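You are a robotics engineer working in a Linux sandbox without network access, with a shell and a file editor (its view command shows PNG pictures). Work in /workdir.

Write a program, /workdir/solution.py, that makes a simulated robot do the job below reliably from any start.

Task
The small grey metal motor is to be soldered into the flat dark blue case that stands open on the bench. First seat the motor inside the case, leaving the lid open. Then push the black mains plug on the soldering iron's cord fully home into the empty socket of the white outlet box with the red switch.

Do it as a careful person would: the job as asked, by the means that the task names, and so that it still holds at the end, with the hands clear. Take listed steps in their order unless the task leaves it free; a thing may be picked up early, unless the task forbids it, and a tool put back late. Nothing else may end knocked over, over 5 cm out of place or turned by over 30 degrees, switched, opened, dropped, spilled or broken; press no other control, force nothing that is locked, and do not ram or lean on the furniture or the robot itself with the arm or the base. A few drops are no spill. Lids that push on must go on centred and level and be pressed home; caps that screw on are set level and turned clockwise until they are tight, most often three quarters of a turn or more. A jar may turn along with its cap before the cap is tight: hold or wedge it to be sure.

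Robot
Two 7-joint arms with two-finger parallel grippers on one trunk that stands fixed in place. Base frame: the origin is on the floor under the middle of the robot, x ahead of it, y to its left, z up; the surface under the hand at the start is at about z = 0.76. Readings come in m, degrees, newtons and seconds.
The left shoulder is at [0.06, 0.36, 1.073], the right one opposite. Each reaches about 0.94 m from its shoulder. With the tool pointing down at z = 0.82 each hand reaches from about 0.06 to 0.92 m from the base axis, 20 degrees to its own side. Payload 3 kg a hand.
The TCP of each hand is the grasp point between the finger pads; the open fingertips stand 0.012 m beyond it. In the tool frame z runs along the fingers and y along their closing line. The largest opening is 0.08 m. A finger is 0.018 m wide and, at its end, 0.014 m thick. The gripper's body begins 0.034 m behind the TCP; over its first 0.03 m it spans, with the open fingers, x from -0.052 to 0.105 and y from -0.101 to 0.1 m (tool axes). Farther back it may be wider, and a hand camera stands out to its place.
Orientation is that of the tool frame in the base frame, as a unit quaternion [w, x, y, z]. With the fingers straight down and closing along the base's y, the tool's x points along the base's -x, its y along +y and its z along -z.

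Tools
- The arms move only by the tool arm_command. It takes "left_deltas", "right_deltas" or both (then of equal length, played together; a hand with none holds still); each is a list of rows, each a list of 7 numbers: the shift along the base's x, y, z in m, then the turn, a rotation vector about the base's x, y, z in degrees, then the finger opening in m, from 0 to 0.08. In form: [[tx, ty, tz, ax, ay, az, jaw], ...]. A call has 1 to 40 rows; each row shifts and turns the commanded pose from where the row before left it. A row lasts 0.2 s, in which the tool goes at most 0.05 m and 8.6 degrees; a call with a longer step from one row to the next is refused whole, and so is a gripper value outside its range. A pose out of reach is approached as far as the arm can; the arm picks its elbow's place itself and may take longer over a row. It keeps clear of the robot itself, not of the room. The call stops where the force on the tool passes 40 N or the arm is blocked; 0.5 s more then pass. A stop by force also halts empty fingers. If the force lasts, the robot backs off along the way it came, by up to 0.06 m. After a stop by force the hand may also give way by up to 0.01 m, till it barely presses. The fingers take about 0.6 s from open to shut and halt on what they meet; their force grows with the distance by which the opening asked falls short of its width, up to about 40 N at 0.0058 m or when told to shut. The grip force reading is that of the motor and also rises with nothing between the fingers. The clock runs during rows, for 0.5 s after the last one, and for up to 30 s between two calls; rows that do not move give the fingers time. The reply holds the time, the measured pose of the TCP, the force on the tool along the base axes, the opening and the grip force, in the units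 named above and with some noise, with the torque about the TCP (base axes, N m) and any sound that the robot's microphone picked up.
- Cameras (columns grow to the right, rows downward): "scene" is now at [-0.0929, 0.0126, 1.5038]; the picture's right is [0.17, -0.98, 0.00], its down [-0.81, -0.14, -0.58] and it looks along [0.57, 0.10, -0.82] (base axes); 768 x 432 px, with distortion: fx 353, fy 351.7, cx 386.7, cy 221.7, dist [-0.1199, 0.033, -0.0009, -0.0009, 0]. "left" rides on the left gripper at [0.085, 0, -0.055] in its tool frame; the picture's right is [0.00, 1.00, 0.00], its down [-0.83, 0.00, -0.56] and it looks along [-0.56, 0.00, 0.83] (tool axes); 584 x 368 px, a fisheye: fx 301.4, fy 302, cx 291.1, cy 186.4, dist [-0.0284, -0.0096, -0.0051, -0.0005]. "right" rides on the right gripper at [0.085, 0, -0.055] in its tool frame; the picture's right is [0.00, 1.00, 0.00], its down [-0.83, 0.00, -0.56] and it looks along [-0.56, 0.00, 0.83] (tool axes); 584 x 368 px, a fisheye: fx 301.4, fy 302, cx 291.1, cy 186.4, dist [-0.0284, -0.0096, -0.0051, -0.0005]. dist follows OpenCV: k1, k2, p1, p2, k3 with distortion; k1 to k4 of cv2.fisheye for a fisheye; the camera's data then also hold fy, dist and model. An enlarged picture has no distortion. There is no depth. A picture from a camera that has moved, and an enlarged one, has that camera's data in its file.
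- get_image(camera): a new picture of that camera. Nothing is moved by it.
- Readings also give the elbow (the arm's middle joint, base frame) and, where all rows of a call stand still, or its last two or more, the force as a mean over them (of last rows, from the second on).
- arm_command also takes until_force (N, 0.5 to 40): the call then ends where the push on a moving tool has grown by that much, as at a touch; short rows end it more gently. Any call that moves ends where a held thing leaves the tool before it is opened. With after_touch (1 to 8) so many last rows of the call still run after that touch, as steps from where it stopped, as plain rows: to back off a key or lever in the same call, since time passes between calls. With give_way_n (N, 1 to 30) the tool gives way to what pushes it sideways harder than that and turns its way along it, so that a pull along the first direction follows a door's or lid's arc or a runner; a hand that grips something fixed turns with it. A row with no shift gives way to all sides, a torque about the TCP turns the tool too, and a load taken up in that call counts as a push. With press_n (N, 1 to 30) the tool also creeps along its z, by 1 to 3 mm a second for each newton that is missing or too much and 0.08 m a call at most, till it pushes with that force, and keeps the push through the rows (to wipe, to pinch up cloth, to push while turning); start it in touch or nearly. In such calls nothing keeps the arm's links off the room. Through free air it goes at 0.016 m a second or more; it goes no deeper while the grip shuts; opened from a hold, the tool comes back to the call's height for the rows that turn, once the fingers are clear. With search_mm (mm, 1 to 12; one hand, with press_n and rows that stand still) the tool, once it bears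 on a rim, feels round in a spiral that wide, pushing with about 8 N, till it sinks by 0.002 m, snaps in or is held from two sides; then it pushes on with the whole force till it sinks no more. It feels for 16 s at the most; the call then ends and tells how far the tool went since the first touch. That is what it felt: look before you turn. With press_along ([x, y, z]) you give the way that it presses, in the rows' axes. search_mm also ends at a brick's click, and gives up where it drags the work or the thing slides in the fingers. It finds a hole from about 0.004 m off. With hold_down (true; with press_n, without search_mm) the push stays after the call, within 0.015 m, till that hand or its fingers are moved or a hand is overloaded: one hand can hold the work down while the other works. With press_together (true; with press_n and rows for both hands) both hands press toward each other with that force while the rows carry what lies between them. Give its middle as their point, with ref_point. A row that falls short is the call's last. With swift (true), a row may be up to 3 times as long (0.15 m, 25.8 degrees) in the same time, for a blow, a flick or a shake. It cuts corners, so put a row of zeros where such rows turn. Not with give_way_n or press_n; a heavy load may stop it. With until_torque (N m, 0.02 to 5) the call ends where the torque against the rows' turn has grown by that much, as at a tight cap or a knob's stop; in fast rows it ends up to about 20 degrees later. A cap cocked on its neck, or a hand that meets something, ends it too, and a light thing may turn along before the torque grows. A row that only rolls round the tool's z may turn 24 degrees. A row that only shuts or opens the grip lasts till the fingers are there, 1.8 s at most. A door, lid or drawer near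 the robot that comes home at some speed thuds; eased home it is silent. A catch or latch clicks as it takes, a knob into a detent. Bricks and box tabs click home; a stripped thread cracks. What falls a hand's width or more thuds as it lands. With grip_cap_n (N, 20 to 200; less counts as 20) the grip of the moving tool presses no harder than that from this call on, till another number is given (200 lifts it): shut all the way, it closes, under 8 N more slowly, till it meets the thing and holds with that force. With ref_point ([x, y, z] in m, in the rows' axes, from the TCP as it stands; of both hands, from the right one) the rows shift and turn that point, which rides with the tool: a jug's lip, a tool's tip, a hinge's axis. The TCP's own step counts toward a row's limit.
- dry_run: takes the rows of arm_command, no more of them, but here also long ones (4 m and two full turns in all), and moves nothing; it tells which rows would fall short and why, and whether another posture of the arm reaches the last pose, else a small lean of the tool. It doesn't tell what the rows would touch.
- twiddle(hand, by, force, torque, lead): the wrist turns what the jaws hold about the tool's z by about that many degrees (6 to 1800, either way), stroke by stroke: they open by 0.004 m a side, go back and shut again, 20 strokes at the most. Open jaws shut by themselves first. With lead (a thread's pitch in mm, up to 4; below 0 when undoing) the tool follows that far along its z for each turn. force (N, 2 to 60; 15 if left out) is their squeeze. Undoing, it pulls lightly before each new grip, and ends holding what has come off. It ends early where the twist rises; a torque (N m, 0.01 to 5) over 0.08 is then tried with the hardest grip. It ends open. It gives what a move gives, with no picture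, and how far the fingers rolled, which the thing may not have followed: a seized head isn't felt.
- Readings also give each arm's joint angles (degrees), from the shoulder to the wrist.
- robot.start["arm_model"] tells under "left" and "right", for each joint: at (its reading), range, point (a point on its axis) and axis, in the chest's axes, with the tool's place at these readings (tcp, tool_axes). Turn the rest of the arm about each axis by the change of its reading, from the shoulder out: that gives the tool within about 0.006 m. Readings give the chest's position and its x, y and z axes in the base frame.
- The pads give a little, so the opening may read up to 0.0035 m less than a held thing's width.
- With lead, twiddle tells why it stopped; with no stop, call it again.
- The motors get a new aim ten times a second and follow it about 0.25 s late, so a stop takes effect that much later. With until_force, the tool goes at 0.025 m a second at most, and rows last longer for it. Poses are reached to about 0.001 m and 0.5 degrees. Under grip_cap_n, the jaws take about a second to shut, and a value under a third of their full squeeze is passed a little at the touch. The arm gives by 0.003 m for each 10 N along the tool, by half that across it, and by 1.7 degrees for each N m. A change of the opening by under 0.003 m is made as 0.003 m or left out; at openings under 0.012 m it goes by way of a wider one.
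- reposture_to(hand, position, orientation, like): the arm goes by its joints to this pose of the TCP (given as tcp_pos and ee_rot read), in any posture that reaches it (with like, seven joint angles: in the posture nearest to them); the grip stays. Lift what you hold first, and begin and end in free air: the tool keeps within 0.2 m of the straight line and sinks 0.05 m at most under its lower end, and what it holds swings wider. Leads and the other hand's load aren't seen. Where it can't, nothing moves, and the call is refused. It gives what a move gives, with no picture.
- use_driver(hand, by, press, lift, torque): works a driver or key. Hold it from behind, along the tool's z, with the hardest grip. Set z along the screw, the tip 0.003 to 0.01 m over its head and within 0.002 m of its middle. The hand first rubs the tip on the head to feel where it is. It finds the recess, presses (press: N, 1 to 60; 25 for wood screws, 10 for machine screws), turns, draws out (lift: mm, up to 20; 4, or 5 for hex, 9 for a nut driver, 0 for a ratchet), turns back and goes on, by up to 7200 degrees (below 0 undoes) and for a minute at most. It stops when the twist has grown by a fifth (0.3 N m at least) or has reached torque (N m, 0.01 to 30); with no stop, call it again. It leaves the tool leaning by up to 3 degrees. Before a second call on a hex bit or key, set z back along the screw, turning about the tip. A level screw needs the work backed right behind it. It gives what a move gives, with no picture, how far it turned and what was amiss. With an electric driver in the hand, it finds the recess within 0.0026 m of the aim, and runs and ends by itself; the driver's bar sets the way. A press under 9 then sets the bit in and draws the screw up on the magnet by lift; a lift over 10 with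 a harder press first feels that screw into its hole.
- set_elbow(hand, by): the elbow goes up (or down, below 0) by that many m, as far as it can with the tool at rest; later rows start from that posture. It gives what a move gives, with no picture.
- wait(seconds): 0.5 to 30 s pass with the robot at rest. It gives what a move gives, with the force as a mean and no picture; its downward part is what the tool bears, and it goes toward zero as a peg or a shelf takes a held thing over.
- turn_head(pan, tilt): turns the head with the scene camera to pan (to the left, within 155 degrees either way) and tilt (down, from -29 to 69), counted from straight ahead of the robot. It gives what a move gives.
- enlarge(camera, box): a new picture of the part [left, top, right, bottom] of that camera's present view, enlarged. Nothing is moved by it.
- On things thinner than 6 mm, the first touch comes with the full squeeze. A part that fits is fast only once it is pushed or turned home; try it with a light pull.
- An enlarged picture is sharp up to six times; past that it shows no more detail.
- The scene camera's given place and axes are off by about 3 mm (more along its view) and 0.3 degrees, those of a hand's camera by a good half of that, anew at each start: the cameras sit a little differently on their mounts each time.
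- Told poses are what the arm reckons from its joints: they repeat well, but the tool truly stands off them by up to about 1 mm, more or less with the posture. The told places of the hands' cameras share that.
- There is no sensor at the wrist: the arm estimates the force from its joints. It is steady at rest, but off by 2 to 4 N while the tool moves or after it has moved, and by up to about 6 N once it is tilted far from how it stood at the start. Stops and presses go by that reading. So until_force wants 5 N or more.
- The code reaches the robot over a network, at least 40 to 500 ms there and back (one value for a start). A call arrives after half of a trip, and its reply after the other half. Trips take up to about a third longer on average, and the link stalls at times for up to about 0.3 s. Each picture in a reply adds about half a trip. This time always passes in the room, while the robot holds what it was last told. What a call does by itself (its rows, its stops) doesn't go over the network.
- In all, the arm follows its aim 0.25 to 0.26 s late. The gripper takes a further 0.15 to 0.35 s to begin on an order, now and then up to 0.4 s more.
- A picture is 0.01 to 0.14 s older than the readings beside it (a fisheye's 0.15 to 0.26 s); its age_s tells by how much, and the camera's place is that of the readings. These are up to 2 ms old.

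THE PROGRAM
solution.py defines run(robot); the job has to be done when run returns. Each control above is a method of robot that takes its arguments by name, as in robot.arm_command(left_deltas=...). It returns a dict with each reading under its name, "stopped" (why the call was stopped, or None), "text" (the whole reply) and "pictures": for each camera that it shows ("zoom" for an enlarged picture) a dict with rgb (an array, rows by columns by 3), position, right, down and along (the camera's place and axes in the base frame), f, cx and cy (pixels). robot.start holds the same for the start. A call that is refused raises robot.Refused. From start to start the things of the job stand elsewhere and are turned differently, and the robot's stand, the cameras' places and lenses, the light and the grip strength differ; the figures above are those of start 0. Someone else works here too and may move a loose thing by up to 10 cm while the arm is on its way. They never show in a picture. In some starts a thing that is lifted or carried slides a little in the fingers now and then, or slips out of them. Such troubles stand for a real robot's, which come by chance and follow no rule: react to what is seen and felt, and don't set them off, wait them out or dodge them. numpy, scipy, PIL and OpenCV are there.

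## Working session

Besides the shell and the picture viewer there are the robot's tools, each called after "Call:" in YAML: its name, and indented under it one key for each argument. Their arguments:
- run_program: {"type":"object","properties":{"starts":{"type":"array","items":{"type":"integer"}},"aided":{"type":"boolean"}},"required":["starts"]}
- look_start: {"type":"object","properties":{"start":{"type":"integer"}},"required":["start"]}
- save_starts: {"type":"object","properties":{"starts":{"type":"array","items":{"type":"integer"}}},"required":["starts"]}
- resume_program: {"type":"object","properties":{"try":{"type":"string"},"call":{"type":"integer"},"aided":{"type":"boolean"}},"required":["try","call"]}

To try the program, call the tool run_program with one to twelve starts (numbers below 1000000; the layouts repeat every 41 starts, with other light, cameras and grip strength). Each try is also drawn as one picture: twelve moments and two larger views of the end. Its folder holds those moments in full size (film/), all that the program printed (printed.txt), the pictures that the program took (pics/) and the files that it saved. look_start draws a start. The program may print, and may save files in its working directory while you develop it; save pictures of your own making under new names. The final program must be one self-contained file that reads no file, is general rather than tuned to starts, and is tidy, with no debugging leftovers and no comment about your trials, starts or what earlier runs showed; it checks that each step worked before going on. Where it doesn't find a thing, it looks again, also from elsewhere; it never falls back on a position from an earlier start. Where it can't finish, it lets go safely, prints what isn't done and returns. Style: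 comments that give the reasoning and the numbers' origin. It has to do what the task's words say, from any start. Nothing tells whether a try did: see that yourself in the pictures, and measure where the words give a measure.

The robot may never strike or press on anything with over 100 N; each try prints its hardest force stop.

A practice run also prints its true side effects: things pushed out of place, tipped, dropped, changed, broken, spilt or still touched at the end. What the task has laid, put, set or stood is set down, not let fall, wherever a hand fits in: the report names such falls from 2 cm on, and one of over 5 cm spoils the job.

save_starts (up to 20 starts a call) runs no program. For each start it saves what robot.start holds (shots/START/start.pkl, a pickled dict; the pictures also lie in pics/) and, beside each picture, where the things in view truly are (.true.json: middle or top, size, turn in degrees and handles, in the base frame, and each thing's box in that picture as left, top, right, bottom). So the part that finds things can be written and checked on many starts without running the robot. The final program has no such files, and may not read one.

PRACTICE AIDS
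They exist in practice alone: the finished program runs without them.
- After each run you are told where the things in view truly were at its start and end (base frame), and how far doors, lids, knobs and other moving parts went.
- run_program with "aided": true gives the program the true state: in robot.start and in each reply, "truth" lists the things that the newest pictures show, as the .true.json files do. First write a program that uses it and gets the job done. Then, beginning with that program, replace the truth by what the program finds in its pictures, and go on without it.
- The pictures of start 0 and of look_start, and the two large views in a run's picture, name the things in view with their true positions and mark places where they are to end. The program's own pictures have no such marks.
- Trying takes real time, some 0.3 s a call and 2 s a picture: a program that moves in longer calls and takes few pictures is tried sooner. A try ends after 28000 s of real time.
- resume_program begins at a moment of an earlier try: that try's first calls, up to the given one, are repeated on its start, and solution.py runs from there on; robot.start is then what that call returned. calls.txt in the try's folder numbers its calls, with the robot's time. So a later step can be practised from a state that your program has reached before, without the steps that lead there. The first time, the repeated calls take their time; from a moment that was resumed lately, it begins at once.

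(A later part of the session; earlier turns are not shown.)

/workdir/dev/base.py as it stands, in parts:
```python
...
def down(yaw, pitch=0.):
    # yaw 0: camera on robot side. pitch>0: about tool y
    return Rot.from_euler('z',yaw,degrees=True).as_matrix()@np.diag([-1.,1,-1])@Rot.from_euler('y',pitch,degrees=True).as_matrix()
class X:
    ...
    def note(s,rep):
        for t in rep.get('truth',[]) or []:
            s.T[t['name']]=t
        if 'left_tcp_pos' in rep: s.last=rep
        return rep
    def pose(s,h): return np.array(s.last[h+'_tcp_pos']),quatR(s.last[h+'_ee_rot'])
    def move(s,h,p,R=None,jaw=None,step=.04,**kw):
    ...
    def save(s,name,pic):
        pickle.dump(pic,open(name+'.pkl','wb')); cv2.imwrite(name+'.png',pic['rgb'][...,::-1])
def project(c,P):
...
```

Call:
run_program:
  starts: [0]
  aided: true

```text
start 0: the program ran to its end; ended at 17 s after 20 calls; force stops 0; side effects: none; picture: runs/005_start0/film.png
truly, at the start (base frame, m): small motor middle [0.346, -0.038, 0.77], turned 52.0 degrees; flat bit case middle [0.641, 0.039, 0.768], turned -93.0 degrees; soldering iron plug middle [0.57, 0.124, 0.781], turned 40.0 degrees; socket middle [0.885, 0.04, 0.79], turned -90.0 degrees; blue bottle cap middle [0.75, -0.295, 0.871], turned -90.0 degrees; steel parts dish middle [0.67, -0.18, 0.77], turned -90.0 degrees; white solvent dish middle [0.59, -0.29, 0.777], turned -90.0 degrees; large screwdriver middle [0.71, 0.335, 0.771], turned -15.0 degrees; soldering iron cord middle [0.589, 0.292, 0.765]; bit case lid middle [0.643, 0.083, 0.816], turned to 95.0 degrees (shut 0.0, open 95.0); nipper handle middle [0.715, 0.34, 0.778], turned to 29.8 degrees (shut 0.0, open 30.0); small screwdriver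 middle [0.733, 0.292, 0.767], turned -18.0 degrees; alcohol bottle middle [0.75, -0.295, 0.818], turned -90.0 degrees; wire nippers middle [0.708, 0.387, 0.767], turned 5.0 degrees; spliced stiff wire middle [0.772, -0.194, 0.763], turned -82.0 degrees; red test probe middle [0.77, 0.368, 0.77], turned -137.0 degrees
truly, at the end (base frame, m): small motor middle [0.346, -0.038, 0.77], turned 52.0 degrees; flat bit case middle [0.641, 0.039, 0.768], turned -93.0 degrees; soldering iron plug middle [0.57, 0.124, 0.781], turned 40.0 degrees; socket middle [0.885, 0.04, 0.79], turned -90.0 degrees; soldering iron cord middle [0.589, 0.292, 0.765]; white solvent dish middle [0.59, -0.29, 0.777], turned -90.0 degrees; large screwdriver middle [0.71, 0.335, 0.771], turned -15.0 degrees; steel parts dish middle [0.67, -0.18, 0.77], turned -90.0 degrees; blue bottle cap middle [0.75, -0.295, 0.871], turned -90.0 degrees; bit case lid middle [0.643, 0.083, 0.816], turned to 95.0 degrees (shut 0.0, open 95.0); nipper handle middle [0.715, 0.34, 0.778], turned to 29.8 degrees (shut 0.0, open 30.0); small screwdriver middle [0.733, 0.292, 0.767], turned -18.0 degrees; wire nippers middle [0.708, 0.387, 0.767], turned 5.0 degrees; alcohol bottle middle [0.75, -0.295, 0.818], turned -90.0 degrees; spliced stiff wire middle [0.772, -0.194, 0.763], turned -82.0 degrees; red test probe middle [0.77, 0.368, 0.77], turned -137.0 degrees
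truly, parts that move: bit case lid turns from 0 (shut) to 95 (open) degrees: 95 at the start, 95 to 95 on the way, 95 at the end; nipper handle turns from 0 (shut) to 30 (open) degrees: 29.8 at the start, 29.8 to 29.8 on the way, 29.8 at the end
, 'truth': [{'name': 'small motor', 'centre': [0.346, -0.038, 0.77], 'size': [0.034, 0.021, 0.021], 'yaw': 52.0, 'tilt': 0, 'foot_top_z': [0.76, 0.781]}, {'name': 'flat bit case', 'centre': [0.641, 0.039, 0.768], 'size': [0.078, 0.118, 0.017], 'yaw': -93.0, 'tilt': 0, 'foot_top_z': [0.76, 0.777]}, {'name': 'soldering iron plug', 'centre': [0.57, 0.124, 0.781], 'size': [0.034, 0.034, 0.043], 'yaw': 40.0, 'tilt': 0, 'foot_top_z': [0.76, 0.803]}, {'name': 'socket', 'centre': [0.885, 0.04, 0.79], 'size': [0.084, 0.084, 0.022], 'yaw': -90.0, 'tilt': 0, 'foot_top_z': [0.779, 0.801]}, {'name': 'soldering iron cord', 'centre': [0.589, 0.292, 0.765], 'corners': [[0.735, 0.154, 0.768], [0.576, 0.594, 0.769], [0.512, 0.549, 0.762], [0.605, 0.088, 0.785]], 'top_z': 0.793}, {'name': 'white solvent dish', 'centre': [0.59, -0.29, 0.777], 'size': [0.076, 0.074, 0.035], 'yaw': -90.0, 'tilt': 0, 'foot_top_z': [0.76, 0.795]}, {'name': 'large screwdriver', 'centre': [0.71, 0.335, 0.771], 'size': [0.295, 0.037, 0.037], 'yaw': -15.0, 'tilt': 15, 'foot_top_z': [0.74, 0.802]}, {'name': 'steel parts dish', 'centre': [0.67, -0.18, 0.77], 'size': [0.1, 0.098, 0.019], 'yaw': -90.0, 'tilt': 0, 'foot_top_z': [0.76, 0.779]}, {'name': 'blue bottle cap', 'centre': [0.75, -0.295, 0.871], 'size': [0.03, 0.03, 0.015], 'yaw': -90.0, 'tilt': 0, 'foot_top_z': [0.864, 0.879]}, {'name': 'bit case lid', 'centre': [0.643, 0.083, 0.816], 'handles': [[0.643, 0.086, 0.855]], 'moves': 'turns', 'axis': [-1.0, 0.05, 0.0], 'pivot': [0.643, 0.078, 0.777], 'now': 95.0, 'shut_open':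 [0.0, 95.0]}, {'name': 'nipper handle', 'centre': [0.715, 0.34, 0.778], 'moves': 'turns', 'axis': [-0.03, 0.22, 0.97], 'pivot': [0.757, 0.383, 0.769], 'now': 29.8, 'shut_open': [0.0, 30.0]}, {'name': 'small screwdriver', 'centre': [0.733, 0.292, 0.767], 'size': [0.174, 0.014, 0.014], 'yaw': -18.0, 'tilt': 15, 'foot_top_z': [0.758, 0.775]}, {'name': 'wire nippers', 'centre': [0.708, 0.387, 0.767], 'size': [0.135, 0.03, 0.008], 'yaw': 5.0, 'tilt': 13, 'foot_top_z': [0.759, 0.775]}, {'name': 'alcohol bottle', 'centre': [0.75, -0.295, 0.818], 'size': [0.05, 0.05, 0.116], 'yaw': -90.0, 'tilt': 0, 'foot_top_z': [0.76, 0.876]}, {'name': 'spliced stiff wire', 'centre': [0.772, -0.194, 0.763], 'size': [0.119, 0.02, 0.006], 'yaw': -82.0, 'tilt': 0, 'foot_top_z': [0.76, 0.766]}, {'name': 'red test probe', 'centre': [0.77, 0.368, 0.77], 'size': [0.118, 0.012, 0.012], 'yaw': -137.0, 'tilt': 22, 'foot_top_z': [0.756, 0.784]}], 'pictures': {}}
```

```bash
cd /workdir/runs/005_start0; python3 -c "
import cv2,numpy as np,pickle,sys
sys.path.insert(0,'/workdir/dev')
from base import *
a=[]
for n in range(6):
    z=pickle.load(open(f'h{n}.pkl','rb')); im=z['rgb'][...,::-1].copy()
    p,R=z['tcp']
    ax=0 if n in (0,4,5) else 1
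    st=.01 if n in (3,4) else .05
    for i in np.arange(-15,16):
      for j in np.arange(-12,3):
        q=p+R[:,ax]*i*st+R[:,2]*j*st
        u,v=project(z,q)[0]
        cv2.circle(im,(int(round(u)),int(round(v))),2,(0,0,255) if (i or j) else (0,255,0),-1)
    a.append(im[::-1,::-1])
cv2.imwrite('/workdir/pics/a.png',np.vstack([np.hstack(a[:3]),np.hstack(a[3:])]))
"; grep -o "{'stopped.\{0,700\}" printed.txt; grep -v "^{" printed.txt | tail -12
```

```text
{'stopped': None, 'text': 'right hand would fall short: row 1 (row 1: the arm is stretched; short by 0.017 m and 0.0 degrees; no clear posture reaches the last pose from here)', 'right hand would fall short': 'row 1 (row 1: the arm is stretched; short by 0.017 m and 0.0 degrees; no clear posture reaches the last pose from here)', 'truth': [{'name': 'small motor', 'centre': [0.346, -0.038, 0.77], 'size': [0.034, 0.021, 0.021], 'yaw': 52.0, 'tilt': 0, 'foot_top_z': [0.76, 0.781]}, {'name': 'flat bit case', 'centre': [0.641, 0.039, 0.768], 'size': [0.078, 0.118, 0.017], 'yaw': -93.0, 'tilt': 0, 'foot_top_z': [0.76, 0.777]}, {'name': 'soldering iron plug', 'centre': [0.57, 0.124, 0.781], 'size': [0.034, 
right_tcp_pos: [0.4993, -0.2002, 1.0004]
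right_ee_rot: [0.343, -0.001, 0.939, 0.002]
right_contact_force: [-0.7, -0.7, -0.6]
right_moment: [-0.17, 0.0, 0.0]
right_finger_gap: 0.0338
right_gripper_force: 0.1
right_joint angles: [-27.7, -19.2, 40.5, 157.1, -59.6, -3.1, 75.9]
right_elbow: [0.045, -0.2921, 1.3918]
right joints allow a turn about the tool's z of: [150.0, -300.0]
chest position: [-0.0, 0.0002, 1.0729]
chest axes: [[1.0, 0.0, 0.0001], [0.0, 1.0, -0.0001], [-0.0001, 0.0001, 1.0]]
head pan, tilt: [10.0, 54.9]
```

View /workdir/pics/a.png

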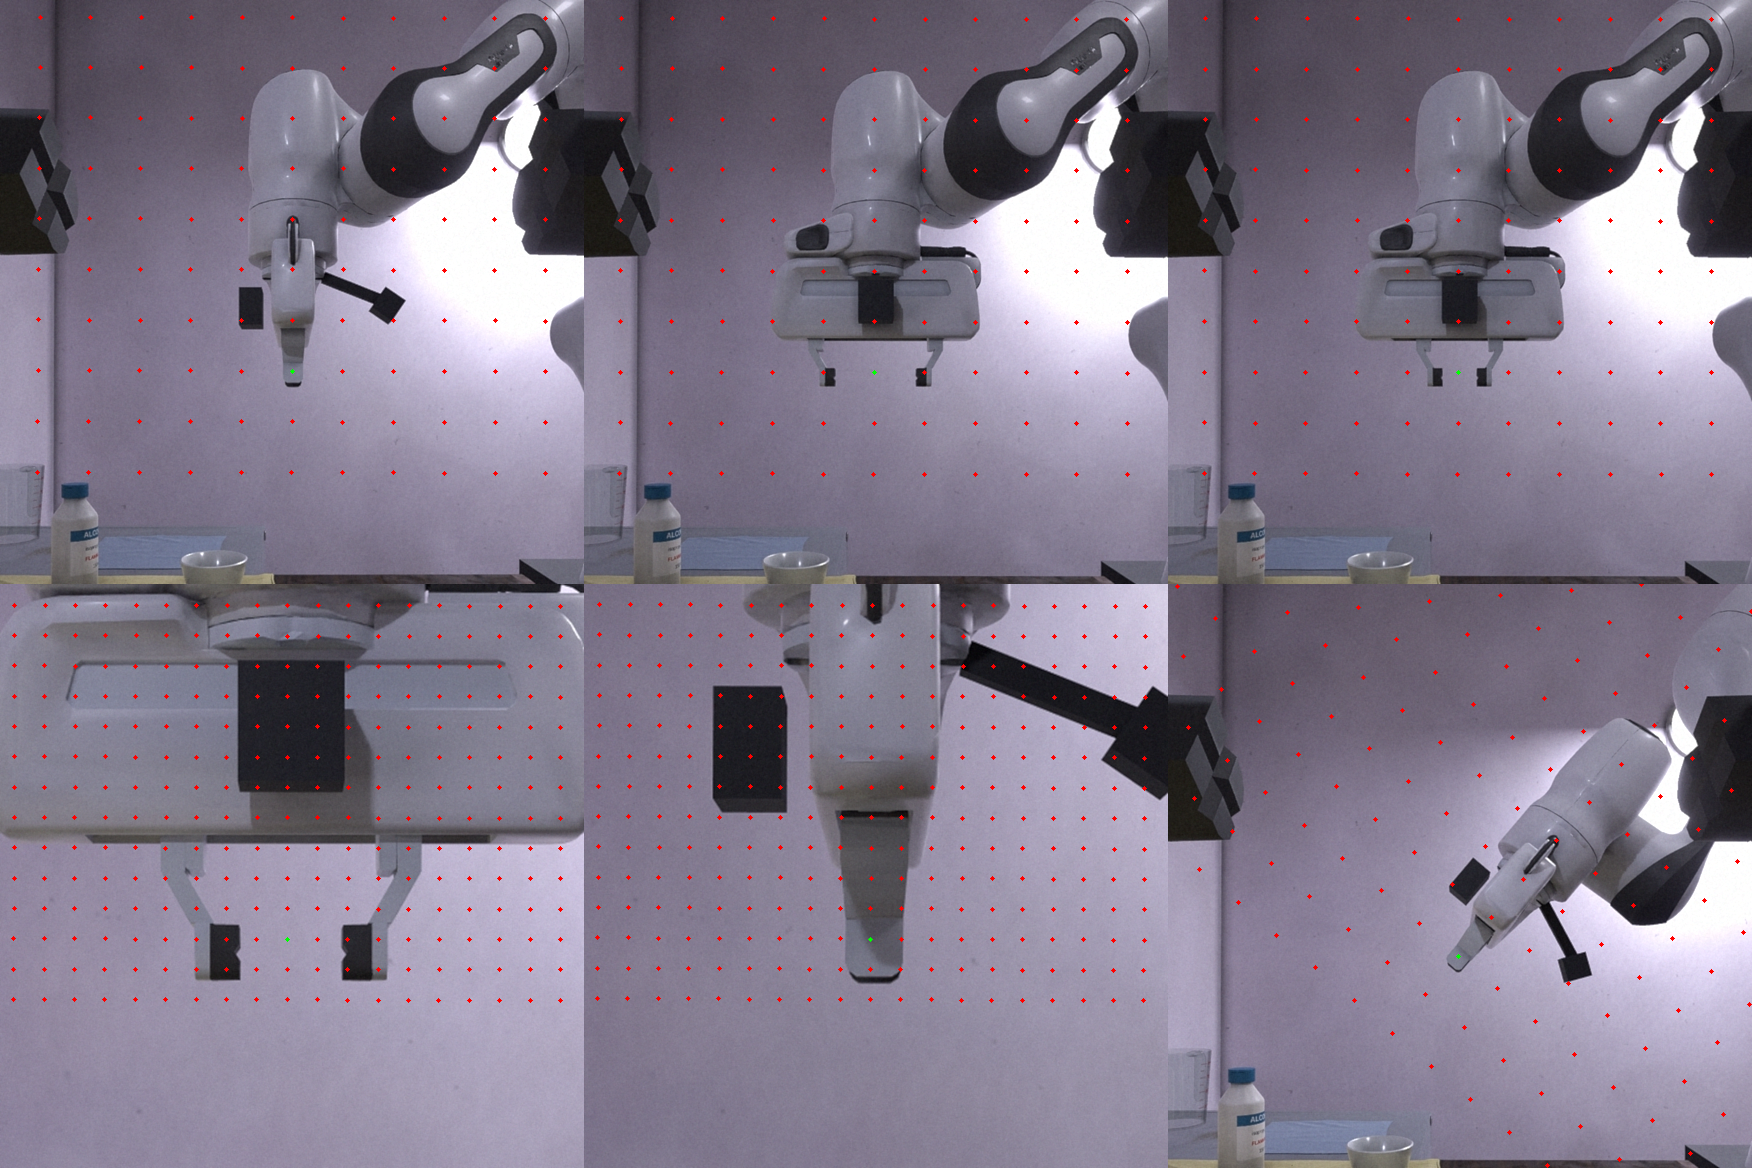

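```bash
cd /workdir; pip list 2>/dev/null | head -30; cat > dev/meas1.py <<'E'
import sys; sys.path.insert(0,'dev')
from base import *
L=lambda n: pickle.load(open(f'runs/004_start0/{n}.pkl','rb'))
def hit(c,u,v,z):
    d=c['along']+c['right']*(u-c['cx'])/c['f']+c['down']*(v-c['cy'])/c['f']
    return np.round(c['position']+d*(z-c['position'][2])/d[2],4)
c=L('sock')
for n,u,v,z in [('h1',295.5,296.5,.801),('h2',343,296.5,.801),('ringL',257.5,297,.801),('ringR',382,291,.801),('sw',156,291,.797),('plate',219,201,.801),('plate',441,201,.801),('plate',404,365,.801),('plate',213,365,.801),('box',68,186,.79),('box',455,186,.79),('box',84,357,.79),('foot',78,150,.76),('foot',430,150,.76)]:
    print(n,hit(c,u,v,z))
c=L('motor')
for u,v in [(141,291),(237,157),(312,406),(402,283),(403,375),(375,355)]: print(hit(c,u,v,.7705))
c=L('plug2'); print(c['position'])
def vert(c,u,v,P):
    d=c['along']+c['right']*(u-c['cx'])/c['f']+c['down']*(v-c['cy'])/c['f']
    t=(np.array(P[:2])-c['position'][:2])@d[:2]/(d[:2]@d[:2]); return np.round(c['position']+t*d,4)
a=np.radians(40); e=np.array([np.cos(a),np.sin(a)]); ce=np.array([.57,.124])
for u,v in[(235,130),(263,130),(248,120),(248,238)]: print('pin1',vert(c,u,v,ce-e*.0095))
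for u,v in[(322,147),(322,235)]: print('pin2',vert(c,u,v,ce+e*.0095))
E
python3 dev/meas1.py
cat > dev/kin.py <<'E'
import sys; sys.path.insert(0,'dev')
from base import *
d=pickle.load(open('shots/0/start.pkl','rb'))
m=d['arm_model']['left']; P=np.array(m['point']); A=np.array(m['axis'])
print(np.linalg.norm(P[3]-P[1]),np.linalg.norm(P[4]-P[3]),np.linalg.norm((P[6]-P[5])[:2]),P[5][2]-m['tcp'][2])
for so in [(.885,.04),(.885,-.01),(.885,-.06),(.885,.09),(.935,.09),(.935,-.11),(.935,.04)]:
    S=np.array([.06,.36*np.sign(so[1]),1.073])
    o=[]
    for th in [20,25,30,35,40,45,50,55,60]:
        z=np.array([np.sin(np.radians(th)),0,-np.cos(np.radians(th))])
        T=np.array([*so,.8135])-z*.004+[-.006,0,.003]
        v=S-(T-.207*z); a=v@z; b=np.linalg.norm(v-a*z)
        o.append(round(1000*(.7194-np.hypot(a,b-.088))))
    print(so,o)
E
python3 dev/kin.py
```

```text
h1 [0.884  0.0293 0.801 ]
h2 [0.884  0.0483 0.801 ]
ringL [0.8843 0.0142 0.801 ]
ringR [0.8812 0.0634 0.801 ]
sw [ 0.8845 -0.0265  0.797 ]
plate [ 0.8388 -0.0031  0.801 ]
plate [0.8388 0.0777 0.801 ]
plate [0.9224 0.0799 0.801 ]
plate [ 0.9225 -0.0023  0.801 ]
box [ 0.8391 -0.0594  0.79  ]
box [0.8391 0.0865 0.79  ]
box [ 0.9287 -0.0593  0.79  ]
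foot [ 0.8399 -0.0588  0.76  ]
foot [0.8399 0.0865 0.76  ]
[ 0.3446 -0.0571  0.7705]
[ 0.3271 -0.0449  0.7705]
[ 0.3614 -0.036   0.7705]
[ 0.3435 -0.0252  0.7705]
[ 0.3567 -0.0245  0.7705]
[ 0.3537 -0.0281  0.7705]
[0.3493 0.1225 0.8247]
pin1 [0.5626 0.1143 0.7598]
pin1 [0.5627 0.1189 0.7598]
pin1 [0.5627 0.1164 0.7581]
pin1 [0.5627 0.1168 0.777 ]
pin2 [0.5773 0.129  0.7583]
pin2 [0.5773 0.1289 0.7732]
0.32660707279543105 0.39267883823806954 0.08797101795477873 0.20700000000000002
(0.885, 0.04) [-15, -3, 7, 15, 21, 26, 29, 31, 32]
(0.885, -0.01) [-27, -15, -5, 3, 9, 14, 18, 20, 21]
(0.885, -0.06) [-7, 4, 14, 22, 29, 34, 37, 38, 39]
(0.885, 0.09) [3, 15, 25, 33, 39, 44, 47, 48, 48]
(0.935, 0.09) [-44, -32, -22, -13, -7, -2, 1, 2, 2]
(0.935, -0.11) [-38, -26, -16, -7, -1, 4, 7, 8, 8]
(0.935, 0.04) [-61, -49, -39, -31, -24, -19, -15, -14, -13]
```

```bash
cd /workdir; cat >> dev/base.py <<'E'
def path(x,h,pts,jaw=None,step=.04,**kw):
    """pts: list of (p,yaw,pitch); first is the present one"""
    rows=[]; p0,R0=x.pose(h)
    if jaw is not None: x.jaw[h]=jaw
    for (pa,ya,ta),(pb,yb,tb) in zip(pts,pts[1:]):
        pa=np.array(pa); pb=np.array(pb)
        n=max(1,int(np.ceil(max(np.linalg.norm(pb-pa)/step,np.hypot(yb-ya,tb-ta)/7.5))))
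        for i in range(1,n+1):
            f=i/n; p=pa+f*(pb-pa); R=down(ya+f*(yb-ya),ta+f*(tb-ta))
            rows.append([*(p-p0).tolist(),*np.degrees(Rot.from_matrix(R@R0.T).as_rotvec()).tolist(),x.jaw[h]]); p0,R0=p,R
    for i in range(0,len(rows),40):
        rep=x.note(x.r.arm_command(**{h+'_deltas':rows[i:i+40]},**kw))
    say(rep,h,p0)
    return rep
def say(rep,h,p=None):
    ex=[l for l in rep['text'].split('\n') if not l.startswith(('left_','right_','chest','head','clock')) and 'joints allow' not in l]
    print(rep['clock'],h,None if p is None else np.round(p,4),'->',rep[h+'_tcp_pos'],rep['stopped'],'F',rep[h+'_contact_force'],'M',rep[h+'_moment'],'gap',rep[h+'_finger_gap'],rep[h+'_gripper_force'],'q',rep[h+'_joint angles'],ex)
def zoom(x,cam,P,half,name,asp=1):
    rep=x.note(x.r.get_image(camera=cam)); c=rep['pictures'][cam]
    u,v=project(c,np.array(P))[0]
    rep=x.note(x.r.enlarge(camera=cam,box=[int(max(0,u-half)),int(max(0,v-half*asp)),int(u+half),int(v+half*asp)]))
    z=rep['pictures']['zoom']; z['tcp']={h:x.pose(h) for h in('left','right')}; z['truth']=dict(x.T)
    x.save(name,z)
    t=x.T['soldering iron plug']; print(name,'plug',t['centre'],t['yaw'],t['tilt'])
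E
cat dev/base.py > solution.py; cat >> solution.py <<'E'
def run(robot):
    x=X(robot); h='left'
    t=x.T['soldering iron plug']; pl=np.array(t['centre'])+[0,0,.0095]; so=np.array(x.T['socket']['centre'])
    head=t['yaw']+90; head=(head+90)%180-90
    yaw=head-180; th=45
    R=down(yaw,th); print(R)
    e=np.array([np.cos(np.radians(head)),np.sin(np.radians(head)),0])
    off=-R[:,2]*.004-e*.005+[0,0,.002]
    g=pl+off
    x.move('right',[.4,-.4,1.07])
    p0,_=x.pose(h)
    path(x,h,[(p0,0,0),(g+[-.05,0,.2],yaw,0),(g+[-.05,0,.2],yaw,th),(g-R[:,2]*.06,yaw,th)],jaw=.06)
    zoom(x,h,pl,80,'a0')
    path(x,h,[(g-R[:,2]*.06,yaw,th),(g,yaw,th)],step=.015)
    zoom(x,h,pl,110,'a1')
    path(x,h,[(g,yaw,th),(g,yaw,th)],jaw=0)
    zoom(x,h,pl,110,'a2')
    R2=down(-180,th); off2=R2@R.T@off
    tgt=np.array([so[0],so[1],.8135])+off2
    path(x,h,[(g,yaw,th),(g+[0,0,.12],yaw,th),(tgt+[-.045,0,.07],-180,th),(tgt+[-.045,0,.035],-180,th)])
    zoom(x,h,tgt+[-.02,0,0],130,'a3')
    path(x,h,[(tgt+[-.045,0,.035],-180,th),(tgt+[0,0,.025],-180,th)],step=.01)
    zoom(x,h,tgt,130,'a4')
    zoom(x,'scene',tgt,40,'a5',.56)
    for i in range(14):
        rep=x.note(robot.arm_command(left_deltas=[[0,0,-.0025,0,0,0,0],[0]*7,[0]*7,[0]*7])); say(rep,h)
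        if rep['stopped'] or rep['left_contact_force'][2]>32: break
    zoom(x,h,tgt,130,'a6')
    p,_=x.pose(h)
    path(x,h,[(p,-180,th),(p,-180,th)],jaw=.06)
    path(x,h,[(p,-180,th),(p-R2[:,2]*.1,-180,th)],jaw=.06)
    zoom(x,h,tgt,60,'a7')
    zoom(x,'scene',tgt,40,'a8',.56)
E
cat > dev/sheet.py <<'E'
import sys,cv2,numpy as np,glob
out=sys.argv[1]; cols=int(sys.argv[2]); S=int(sys.argv[3]); fs=sys.argv[4:]
ims=[]
for f in fs:
    im=cv2.imread(f); k=S/max(im.shape[:2]); im=cv2.resize(im,None,fx=k,fy=k,interpolation=cv2.INTER_AREA)
    ims.append(im)
H=max(i.shape[0] for i in ims)
o=[]
for f,im in zip(fs,ims):
    c=np.zeros((H,S,3),np.uint8); c[:im.shape[0],:im.shape[1]]=im[:,:S]
    cv2.putText(c,'/'.join(f.split('/')[1:])[-30:-4],(4,16),0,.5,(0,255,0),1); o.append(c)
while len(o)%cols: o.append(np.zeros_like(o[0]))
cv2.imwrite(out,np.vstack([np.hstack(o[i:i+cols]) for i in range(0,len(o),cols)]))
E
```

```text
(no output)
```

Call:
run_program:
  starts: [4]
  aided: true

```text
start 4: the program crashed; ended at 14 s after 7 calls; force stops 0; side effects: plastic case lid was changed; picture: runs/006_start4/film.png
truly, at the start (base frame, m): small motor middle [0.727, 0.226, 0.77], turned 87.0 degrees; flat bit case middle [0.669, -0.038, 0.768], turned -46.0 degrees; soldering iron plug middle [0.714, 0.081, 0.781], turned -106.0 degrees; socket middle [0.885, 0.04, 0.79], turned -90.0 degrees; blue bottle cap middle [0.75, -0.295, 0.871], turned -90.0 degrees; soldering iron cord middle [0.599, 0.287, 0.764]; large screwdriver middle [0.71, 0.335, 0.771], turned -15.0 degrees; bit case lid middle [0.639, -0.007, 0.816], turned to 95.0 degrees (shut 0.0, open 95.0); white solvent dish middle [0.59, -0.29, 0.777], turned -90.0 degrees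; steel parts dish middle [0.67, -0.18, 0.77], turned -90.0 degrees; alcohol bottle middle [0.75, -0.295, 0.818], turned -90.0 degrees; nipper handle middle [0.715, 0.34, 0.778], turned to 29.8 degrees (shut 0.0, open 30.0); small screwdriver middle [0.733, 0.292, 0.767], turned -18.0 degrees; wire nippers middle [0.708, 0.387, 0.767], turned 5.0 degrees; spliced stiff wire middle [0.772, -0.194, 0.763], turned -82.0 degrees; red test probe middle [0.77, 0.368, 0.77], turned -137.0 degrees
truly, at the end (base frame, m): small motor middle [0.727, 0.226, 0.77], turned 87.0 degrees; flat bit case middle [0.669, -0.038, 0.768], turned -46.0 degrees; soldering iron plug middle [0.714, 0.081, 0.781], turned -106.0 degrees; socket middle [0.885, 0.04, 0.79], turned -90.0 degrees; bit case lid middle [0.649, -0.017, 0.815], turned to 73.1 degrees (shut 0.0, open 95.0); bench outlet switch middle [0.886, -0.026, 0.796], turned to -12.0 degrees (shut -12.0, open 12.0); small screwdriver middle [0.733, 0.292, 0.767], turned -18.0 degrees; soldering iron cord middle [0.599, 0.287, 0.764]; worn soldering tip middle [0.904, 0.242, 0.767], turned -113.0 degrees; test lamp middle [0.84, -0.145, 0.784], turned -85.0 degrees; black bit tray middle [0.922, 0.237, 0.772], turned -93.0 degrees; steel parts dish middle [0.67, -0.18, 0.77], turned -90.0 degrees; rusty old soldering tip middle [0.936, 0.226, 0.767], turned -145.0 degrees; worn soldering tip middle [0.934, 0.236, 0.767], turned -143.0 degrees; old toothbrush middle [0.793, 0.354, 0.767], turned -37.0 degrees; large screwdriver middle [0.71, 0.335, 0.771], turned -15.0 degrees
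truly, parts that move: bit case lid turns from 0 (shut) to 95 (open) degrees: 95 at the start, 73.1 to 95 on the way, 73.1 at the end; nipper handle turns from 0 (shut) to 30 (open) degrees: 29.8 at the start, 29.8 to 29.8 on the way, 29.8 at the end; bench outlet switch turns from -12 (shut) to 12 (open) degrees: -12 at the start, -12 to -12 on the way, -12 at the end
[[ 0.67971466 -0.27563736  0.67971466]
 [-0.19490504 -0.9612617  -0.19490504]
 [ 0.70710678  0.         -0.70710678]]
move right [ 0.4  -0.4   1.07] -> [0.3995, -0.3995, 1.0698] None [0.2, 1.1, -1.1] 0.08 []
10.9 left [0.6657 0.0949 0.8378] -> [0.6658, 0.0952, 0.8372] None F [1.3, 0.7, -0.7] M [0.06, -0.09, -0.02] gap 0.06 0.0 q [63.1, 52.9, -50.4, 119.4, -38.0, -32.8, -111.7] []
a0 plug [0.714, 0.081, 0.781] -106.0 2
13.4 left [0.7065 0.0832 0.7953] -> [0.7059, 0.0832, 0.7944] None F [0.0, 1.5, -0.4] M [0.03, -0.15, -0.05] gap 0.06 0.2 q [56.0, 60.5, -45.0, 107.2, -37.2, -29.4, -110.0] []
Traceback (most recent call last):
  File "solution.py", line 81, in run
    zoom(x,h,pl,110,'a1')
    ~~~~^^^^^^^^^^^^^^^^^
  File "solution.py", line 63, in zoom
    rep=x.note(x.r.enlarge(camera=cam,box=[int(max(0,u-half)),int(max(0,v-half*asp)),int(u+half),int(v+half*asp)]))
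               ~~~~~~~~~~~^^^^^^^^^^^^^^^^^^^^^^^^^^^^^^^^^^^^^^^^^^^^^^^^^^^^^^^^^^^^^^^^^^^^^^^^^^^^^^^^^^^^^^^^
Refused: 391 is not a number from 0 to 368
```

```bash
cd /workdir; python3 - <<'E'
for f in ['dev/base.py','solution.py']:
    s=open(f).read()
    s=s.replace("box=[int(max(0,u-half)),int(max(0,v-half*asp)),int(u+half),int(v+half*asp)]","box=[int(max(0,u-half)),int(max(0,v-half*asp)),int(min(c['rgb'].shape[1],u+half)),int(min(c['rgb'].shape[0],v+half*asp))]")
    open(f,'w').write(s)
E
```

```text
(no output)
```

Call:
run_program:
  starts: [20]
  aided: true

```text
start 20: the program ran to its end; ended at 55 s after 40 calls; force stops 0; side effects: none; picture: runs/007_start20/film.png
truly, at the start (base frame, m): small motor middle [0.292, 0.102, 0.77], turned -143.0 degrees; flat bit case middle [0.554, 0.136, 0.768], turned 84.0 degrees; soldering iron plug middle [0.73, 0.04, 0.781], turned 59.0 degrees; socket middle [0.885, 0.04, 0.79], turned -90.0 degrees; bit case lid middle [0.549, 0.092, 0.816], turned to 95.0 degrees (shut 0.0, open 95.0); steel parts dish middle [0.67, -0.18, 0.77], turned -90.0 degrees; white solvent dish middle [0.59, -0.29, 0.777], turned -90.0 degrees; soldering iron cord middle [0.61, 0.28, 0.765]; large screwdriver middle [0.71, 0.335, 0.771], turned -15.0 degrees; blue bottle cap middle [0.75, -0.295, 0.871], turned -90.0 degrees; nipper handle middle [0.715, 0.34, 0.778], turned to 29.8 degrees (shut 0.0, open 30.0); small screwdriver middle [0.733, 0.292, 0.767], turned -18.0 degrees; alcohol bottle middle [0.75, -0.295, 0.818], turned -90.0 degrees; spliced stiff wire middle [0.772, -0.194, 0.763], turned -82.0 degrees; wire nippers middle [0.708, 0.387, 0.767], turned 5.0 degrees
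truly, at the end (base frame, m): small motor middle [0.292, 0.102, 0.77], turned -143.0 degrees; flat bit case middle [0.579, 0.17, 0.768], turned 70.0 degrees; soldering iron plug middle [0.885, 0.04, 0.808], turned 90.0 degrees; socket middle [0.885, 0.04, 0.79], turned -90.0 degrees; bench outlet switch middle [0.886, -0.026, 0.796], turned to -12.0 degrees (shut -12.0, open 12.0); test lamp middle [0.84, -0.145, 0.784], turned -85.0 degrees; black bit tray middle [0.922, 0.237, 0.772], turned -93.0 degrees; worn soldering tip middle [0.904, 0.242, 0.767], turned -113.0 degrees; rusty old soldering tip middle [0.936, 0.226, 0.767], turned -145.0 degrees; worn soldering tip middle [0.934, 0.236, 0.767], turned -143.0 degrees; bit case lid middle [0.565, 0.131, 0.816], turned to 91.4 degrees (shut 0.0, open 95.0); spliced stiff wire middle [0.772, -0.194, 0.763], turned -82.0 degrees; soldering iron cord middle [0.689, 0.277, 0.773]; small screwdriver middle [0.733, 0.292, 0.767], turned -18.0 degrees; steel parts dish middle [0.67, -0.18, 0.77], turned -90.0 degrees; soldering iron stand middle [1.028, 0.203, 0.803], turned -82.0 degrees
truly, parts that move: bit case lid turns from 0 (shut) to 95 (open) degrees: 95 at the start, 91.4 to 95 on the way, 91.4 at the end; nipper handle turns from 0 (shut) to 30 (open) degrees: 29.8 at the start, 29.8 to 29.8 on the way, 29.8 at the end; bench outlet switch turns from -12 (shut) to 12 (open) degrees: -12 at the start, -12 to -12 on the way, -12 at the end; stand solder reel turns from -720 (shut) to 720 (open) degrees: 0 at the start, 0 to 0 on the way, 0 at the end; capacitors drawer slides from 0 (shut) to 105 (open) mm: 0 at the start, 0 to 0 on the way, 0 at the end; cells drawer slides from 0 (shut) to 105 (open)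 mm: 0 at the start, 0 to 0 on the way, 0 at the end; relays drawer slides from 0 (shut) to 105 (open) mm: 0 at the start, 0 to 0 on the way, 0 at the end
 [39.8, 72.8, -30.1, 59.9, 6.4, 12.3, -145.7] []
27.9 left None -> [0.8768, 0.0399, 0.8377] None F [0.1, -0.2, 1.0] M [0.18, 0.3, -0.06] gap 0.034 38.9 q [39.7, 73.2, -30.1, 59.6, 6.4, 12.2, -145.5] []
29.6 left None -> [0.8767, 0.0402, 0.8351] None F [-0.2, -0.4, 0.9] M [0.23, 0.2, -0.03] gap 0.034 38.9 q [39.6, 73.5, -30.1, 59.4, 6.3, 12.1, -145.4] []
31.2 left None -> [0.876, 0.0398, 0.8336] None F [-1.8, -0.7, 2.6] M [0.21, 0.25, -0.04] gap 0.034 37.9 q [39.6, 73.7, -30.0, 59.3, 6.3, 12.1, -145.3] []
32.8 left None -> [0.8763, 0.0398, 0.8305] None F [-6.2, -0.5, 3.2] M [0.19, 0.39, 0.07] gap 0.034 38.7 q [39.4, 74.0, -29.9, 58.9, 6.3, 12.2, -145.2] []
34.5 left None -> [0.8762, 0.0397, 0.8296] None F [-3.7, 0.1, 3.6] M [0.24, 0.28, 0.07] gap 0.034 38.9 q [39.4, 74.2, -30.0, 58.8, 6.2, 12.1, -145.1] []
36.1 left None -> [0.8765, 0.0396, 0.8262] None F [-3.2, -0.9, 5.0] M [0.12, -0.02, -0.1] gap 0.034 38.9 q [39.4, 74.8, -30.2, 58.4, 6.2, 11.7, -144.7] []
37.7 left None -> [0.877, 0.0396, 0.8262] None F [-2.5, 0.6, 5.4] M [0.1, 0.02, -0.01] gap 0.034 38.8 q [39.3, 75.0, -30.2, 58.1, 6.1, 11.8, -144.6] []
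39.3 left None -> [0.877, 0.0393, 0.8241] None F [-3.2, 0.8, 7.8] M [0.08, 0.04, -0.05] gap 0.034 38.7 q [39.3, 75.3, -30.2, 57.8, 6.0, 11.7, -144.4] []
41.0 left None -> [0.877, 0.0393, 0.8238] None F [-4.3, 1.9, 10.6] M [0.1, 0.06, -0.02] gap 0.034 38.5 q [39.3, 75.4, -30.3, 57.8, 6.0, 11.5, -144.3] []
42.6 left None -> [0.8769, 0.0394, 0.8231] None F [-5.4, 2.7, 13.6] M [0.1, 0.06, -0.1] gap 0.034 39.0 q [39.3, 75.5, -30.3, 57.8, 5.9, 11.3, -144.2] []
44.3 left None -> [0.8767, 0.0393, 0.8225] None F [-6.7, 3.8, 16.8] M [0.16, 0.06, -0.1] gap 0.034 39.3 q [39.3, 75.7, -30.4, 57.7, 5.9, 11.2, -144.0] []
45.9 left None -> [0.8766, 0.0394, 0.8217] None F [-7.8, 4.6, 19.1] M [0.18, 0.02, -0.04] gap 0.034 39.0 q [39.3, 75.8, -30.4, 57.6, 5.8, 11.1, -143.9] []
47.5 left None -> [0.8766, 0.0394, 0.8212] None F [-9.1, 5.5, 22.5] M [0.22, 0.03, -0.03] gap 0.034 39.1 q [39.3, 75.9, -30.5, 57.5, 5.8, 11.1, -143.7] []
a6 plug [0.885, 0.04, 0.808] 90.0 1
51.3 left [0.8766 0.0394 0.8212] -> [0.8763, 0.0335, 0.818] None F [-7.4, -8.1, 16.4] M [0.96, 0.02, 0.33] gap 0.0591 0.0 q [38.7, 76.5, -29.5, 55.6, 4.9, 12.7, -144.2] []
52.8 left [0.8059 0.0394 0.8919] -> [0.8061, 0.0459, 0.8814] None F [-1.2, -0.7, -0.2] M [0.24, 0.01, -0.02] gap 0.0599 0.1 q [49.1, 55.3, -31.8, 88.9, 2.9, 2.9, -143.9] []
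a7 plug [0.885, 0.04, 0.808] 90.0 1
a8 plug [0.885, 0.04, 0.808] 90.0 1
```

```bash
cd /workdir; d=$(ls -d runs/*_start20|tail -1); cat $d/printed.txt; python3 dev/sheet.py pics/a.png 3 560 $d/a?.png
```

```text
[[ 0.60610881 -0.51503807  0.60610881]
 [-0.36418692 -0.8571673  -0.36418692]
 [ 0.70710678  0.         -0.70710678]]
move right [ 0.4  -0.4   1.07] -> [0.3991, -0.3998, 1.0704] None [-0.5, 1.1, 0.0] 0.0799 []
11.1 left [0.6869 0.0659 0.8378] -> [0.6856, 0.0636, 0.839] None F [0.5, 0.4, 0.4] M [0.12, -0.02, -0.14] gap 0.0599 0.1 q [19.9, 42.1, 2.2, 117.2, -13.9, -24.5, -175.3] []
a0 plug [0.73, 0.04, 0.781] 59.0 1
13.7 left [0.7233 0.044  0.7953] -> [0.7231, 0.0446, 0.795] None F [0.0, 0.2, 1.6] M [0.21, 0.23, -0.08] gap 0.0599 0.0 q [20.6, 52.5, 2.0, 104.2, -14.1, -21.5, -174.4] ['the left forearm leant on something, up to 26 N']
a1 plug [0.73, 0.04, 0.781] 59.0 1
16.5 left [0.7233 0.044  0.7953] -> [0.7232, 0.0439, 0.7951] None F [0.1, 0.3, 1.2] M [0.13, 0.23, -0.23] gap 0.034 38.8 q [20.4, 52.6, 2.2, 104.1, -14.2, -21.9, -174.3] []
a2 plug [0.731, 0.039, 0.782] 59.0 1
20.0 left [0.8322 0.04   0.8533] -> [0.8327, 0.0406, 0.854] None F [0.3, -1.0, -0.2] M [0.12, 0.01, -0.15] gap 0.034 39.0 q [46.8, 63.3, -31.8, 78.8, 7.5, 4.6, -146.7] []
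a3 plug [0.841, 0.041, 0.84] 89.0 0
22.8 left [0.8772 0.04   0.8433] -> [0.8769, 0.0401, 0.8431] None F [-0.1, -0.7, 0.2] M [0.27, 0.05, 0.0] gap 0.034 39.0 q [39.8, 72.4, -30.0, 60.3, 6.4, 12.3, -145.9] []
a4 plug [0.886, 0.041, 0.83] 90.0 0
a5 plug [0.886, 0.041, 0.83] 90.0 0
26.3 left None -> [0.8766, 0.0401, 0.8402] None F [0.7, -0.6, 0.9] M [0.29, 0.39, -0.01] gap 0.034 38.9 q [39.8, 72.8, -30.1, 59.9, 6.4, 12.3, -145.7] []
27.9 left None -> [0.8768, 0.0399, 0.8377] None F [0.1, -0.2, 1.0] M [0.18, 0.3, -0.06] gap 0.034 38.9 q [39.7, 73.2, -30.1, 59.6, 6.4, 12.2, -145.5] []
29.6 left None -> [0.8767, 0.0402, 0.8351] None F [-0.2, -0.4, 0.9] M [0.23, 0.2, -0.03] gap 0.034 38.9 q [39.6, 73.5, -30.1, 59.4, 6.3, 12.1, -145.4] []
31.2 left None -> [0.876, 0.0398, 0.8336] None F [-1.8, -0.7, 2.6] M [0.21, 0.25, -0.04] gap 0.034 37.9 q [39.6, 73.7, -30.0, 59.3, 6.3, 12.1, -145.3] []
32.8 left None -> [0.8763, 0.0398, 0.8305] None F [-6.2, -0.5, 3.2] M [0.19, 0.39, 0.07] gap 0.034 38.7 q [39.4, 74.0, -29.9, 58.9, 6.3, 12.2, -145.2] []
34.5 left None -> [0.8762, 0.0397, 0.8296] None F [-3.7, 0.1, 3.6] M [0.24, 0.28, 0.07] gap 0.034 38.9 q [39.4, 74.2, -30.0, 58.8, 6.2, 12.1, -145.1] []
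36.1 left None -> [0.8765, 0.0396, 0.8262] None F [-3.2, -0.9, 5.0] M [0.12, -0.02, -0.1] gap 0.034 38.9 q [39.4, 74.8, -30.2, 58.4, 6.2, 11.7, -144.7] []
37.7 left None -> [0.877, 0.0396, 0.8262] None F [-2.5, 0.6, 5.4] M [0.1, 0.02, -0.01] gap 0.034 38.8 q [39.3, 75.0, -30.2, 58.1, 6.1, 11.8, -144.6] []
39.3 left None -> [0.877, 0.0393, 0.8241] None F [-3.2, 0.8, 7.8] M [0.08, 0.04, -0.05] gap 0.034 38.7 q [39.3, 75.3, -30.2, 57.8, 6.0, 11.7, -144.4] []
41.0 left None -> [0.877, 0.0393, 0.8238] None F [-4.3, 1.9, 10.6] M [0.1, 0.06, -0.02] gap 0.034 38.5 q [39.3, 75.4, -30.3, 57.8, 6.0, 11.5, -144.3] []
42.6 left None -> [0.8769, 0.0394, 0.8231] None F [-5.4, 2.7, 13.6] M [0.1, 0.06, -0.1] gap 0.034 39.0 q [39.3, 75.5, -30.3, 57.8, 5.9, 11.3, -144.2] []
44.3 left None -> [0.8767, 0.0393, 0.8225] None F [-6.7, 3.8, 16.8] M [0.16, 0.06, -0.1] gap 0.034 39.3 q [39.3, 75.7, -30.4, 57.7, 5.9, 11.2, -144.0] []
45.9 left None -> [0.8766, 0.0394, 0.8217] None F [-7.8, 4.6, 19.1] M [0.18, 0.02, -0.04] gap 0.034 39.0 q [39.3, 75.8, -30.4, 57.6, 5.8, 11.1, -143.9] []
47.5 left None -> [0.8766, 0.0394, 0.8212] None F [-9.1, 5.5, 22.5] M [0.22, 0.03, -0.03] gap 0.034 39.1 q [39.3, 75.9, -30.5, 57.5, 5.8, 11.1, -143.7] []
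a6 plug [0.885, 0.04, 0.808] 90.0 1
51.3 left [0.8766 0.0394 0.8212] -> [0.8763, 0.0335, 0.818] None F [-7.4, -8.1, 16.4] M [0.96, 0.02, 0.33] gap 0.0591 0.0 q [38.7, 76.5, -29.5, 55.6, 4.9, 12.7, -144.2] []
52.8 left [0.8059 0.0394 0.8919] -> [0.8061, 0.0459, 0.8814] None F [-1.2, -0.7, -0.2] M [0.24, 0.01, -0.02] gap 0.0599 0.1 q [49.1, 55.3, -31.8, 88.9, 2.9, 2.9, -143.9] []
a7 plug [0.885, 0.04, 0.808] 90.0 1
a8 plug [0.885, 0.04, 0.808] 90.0 1
```

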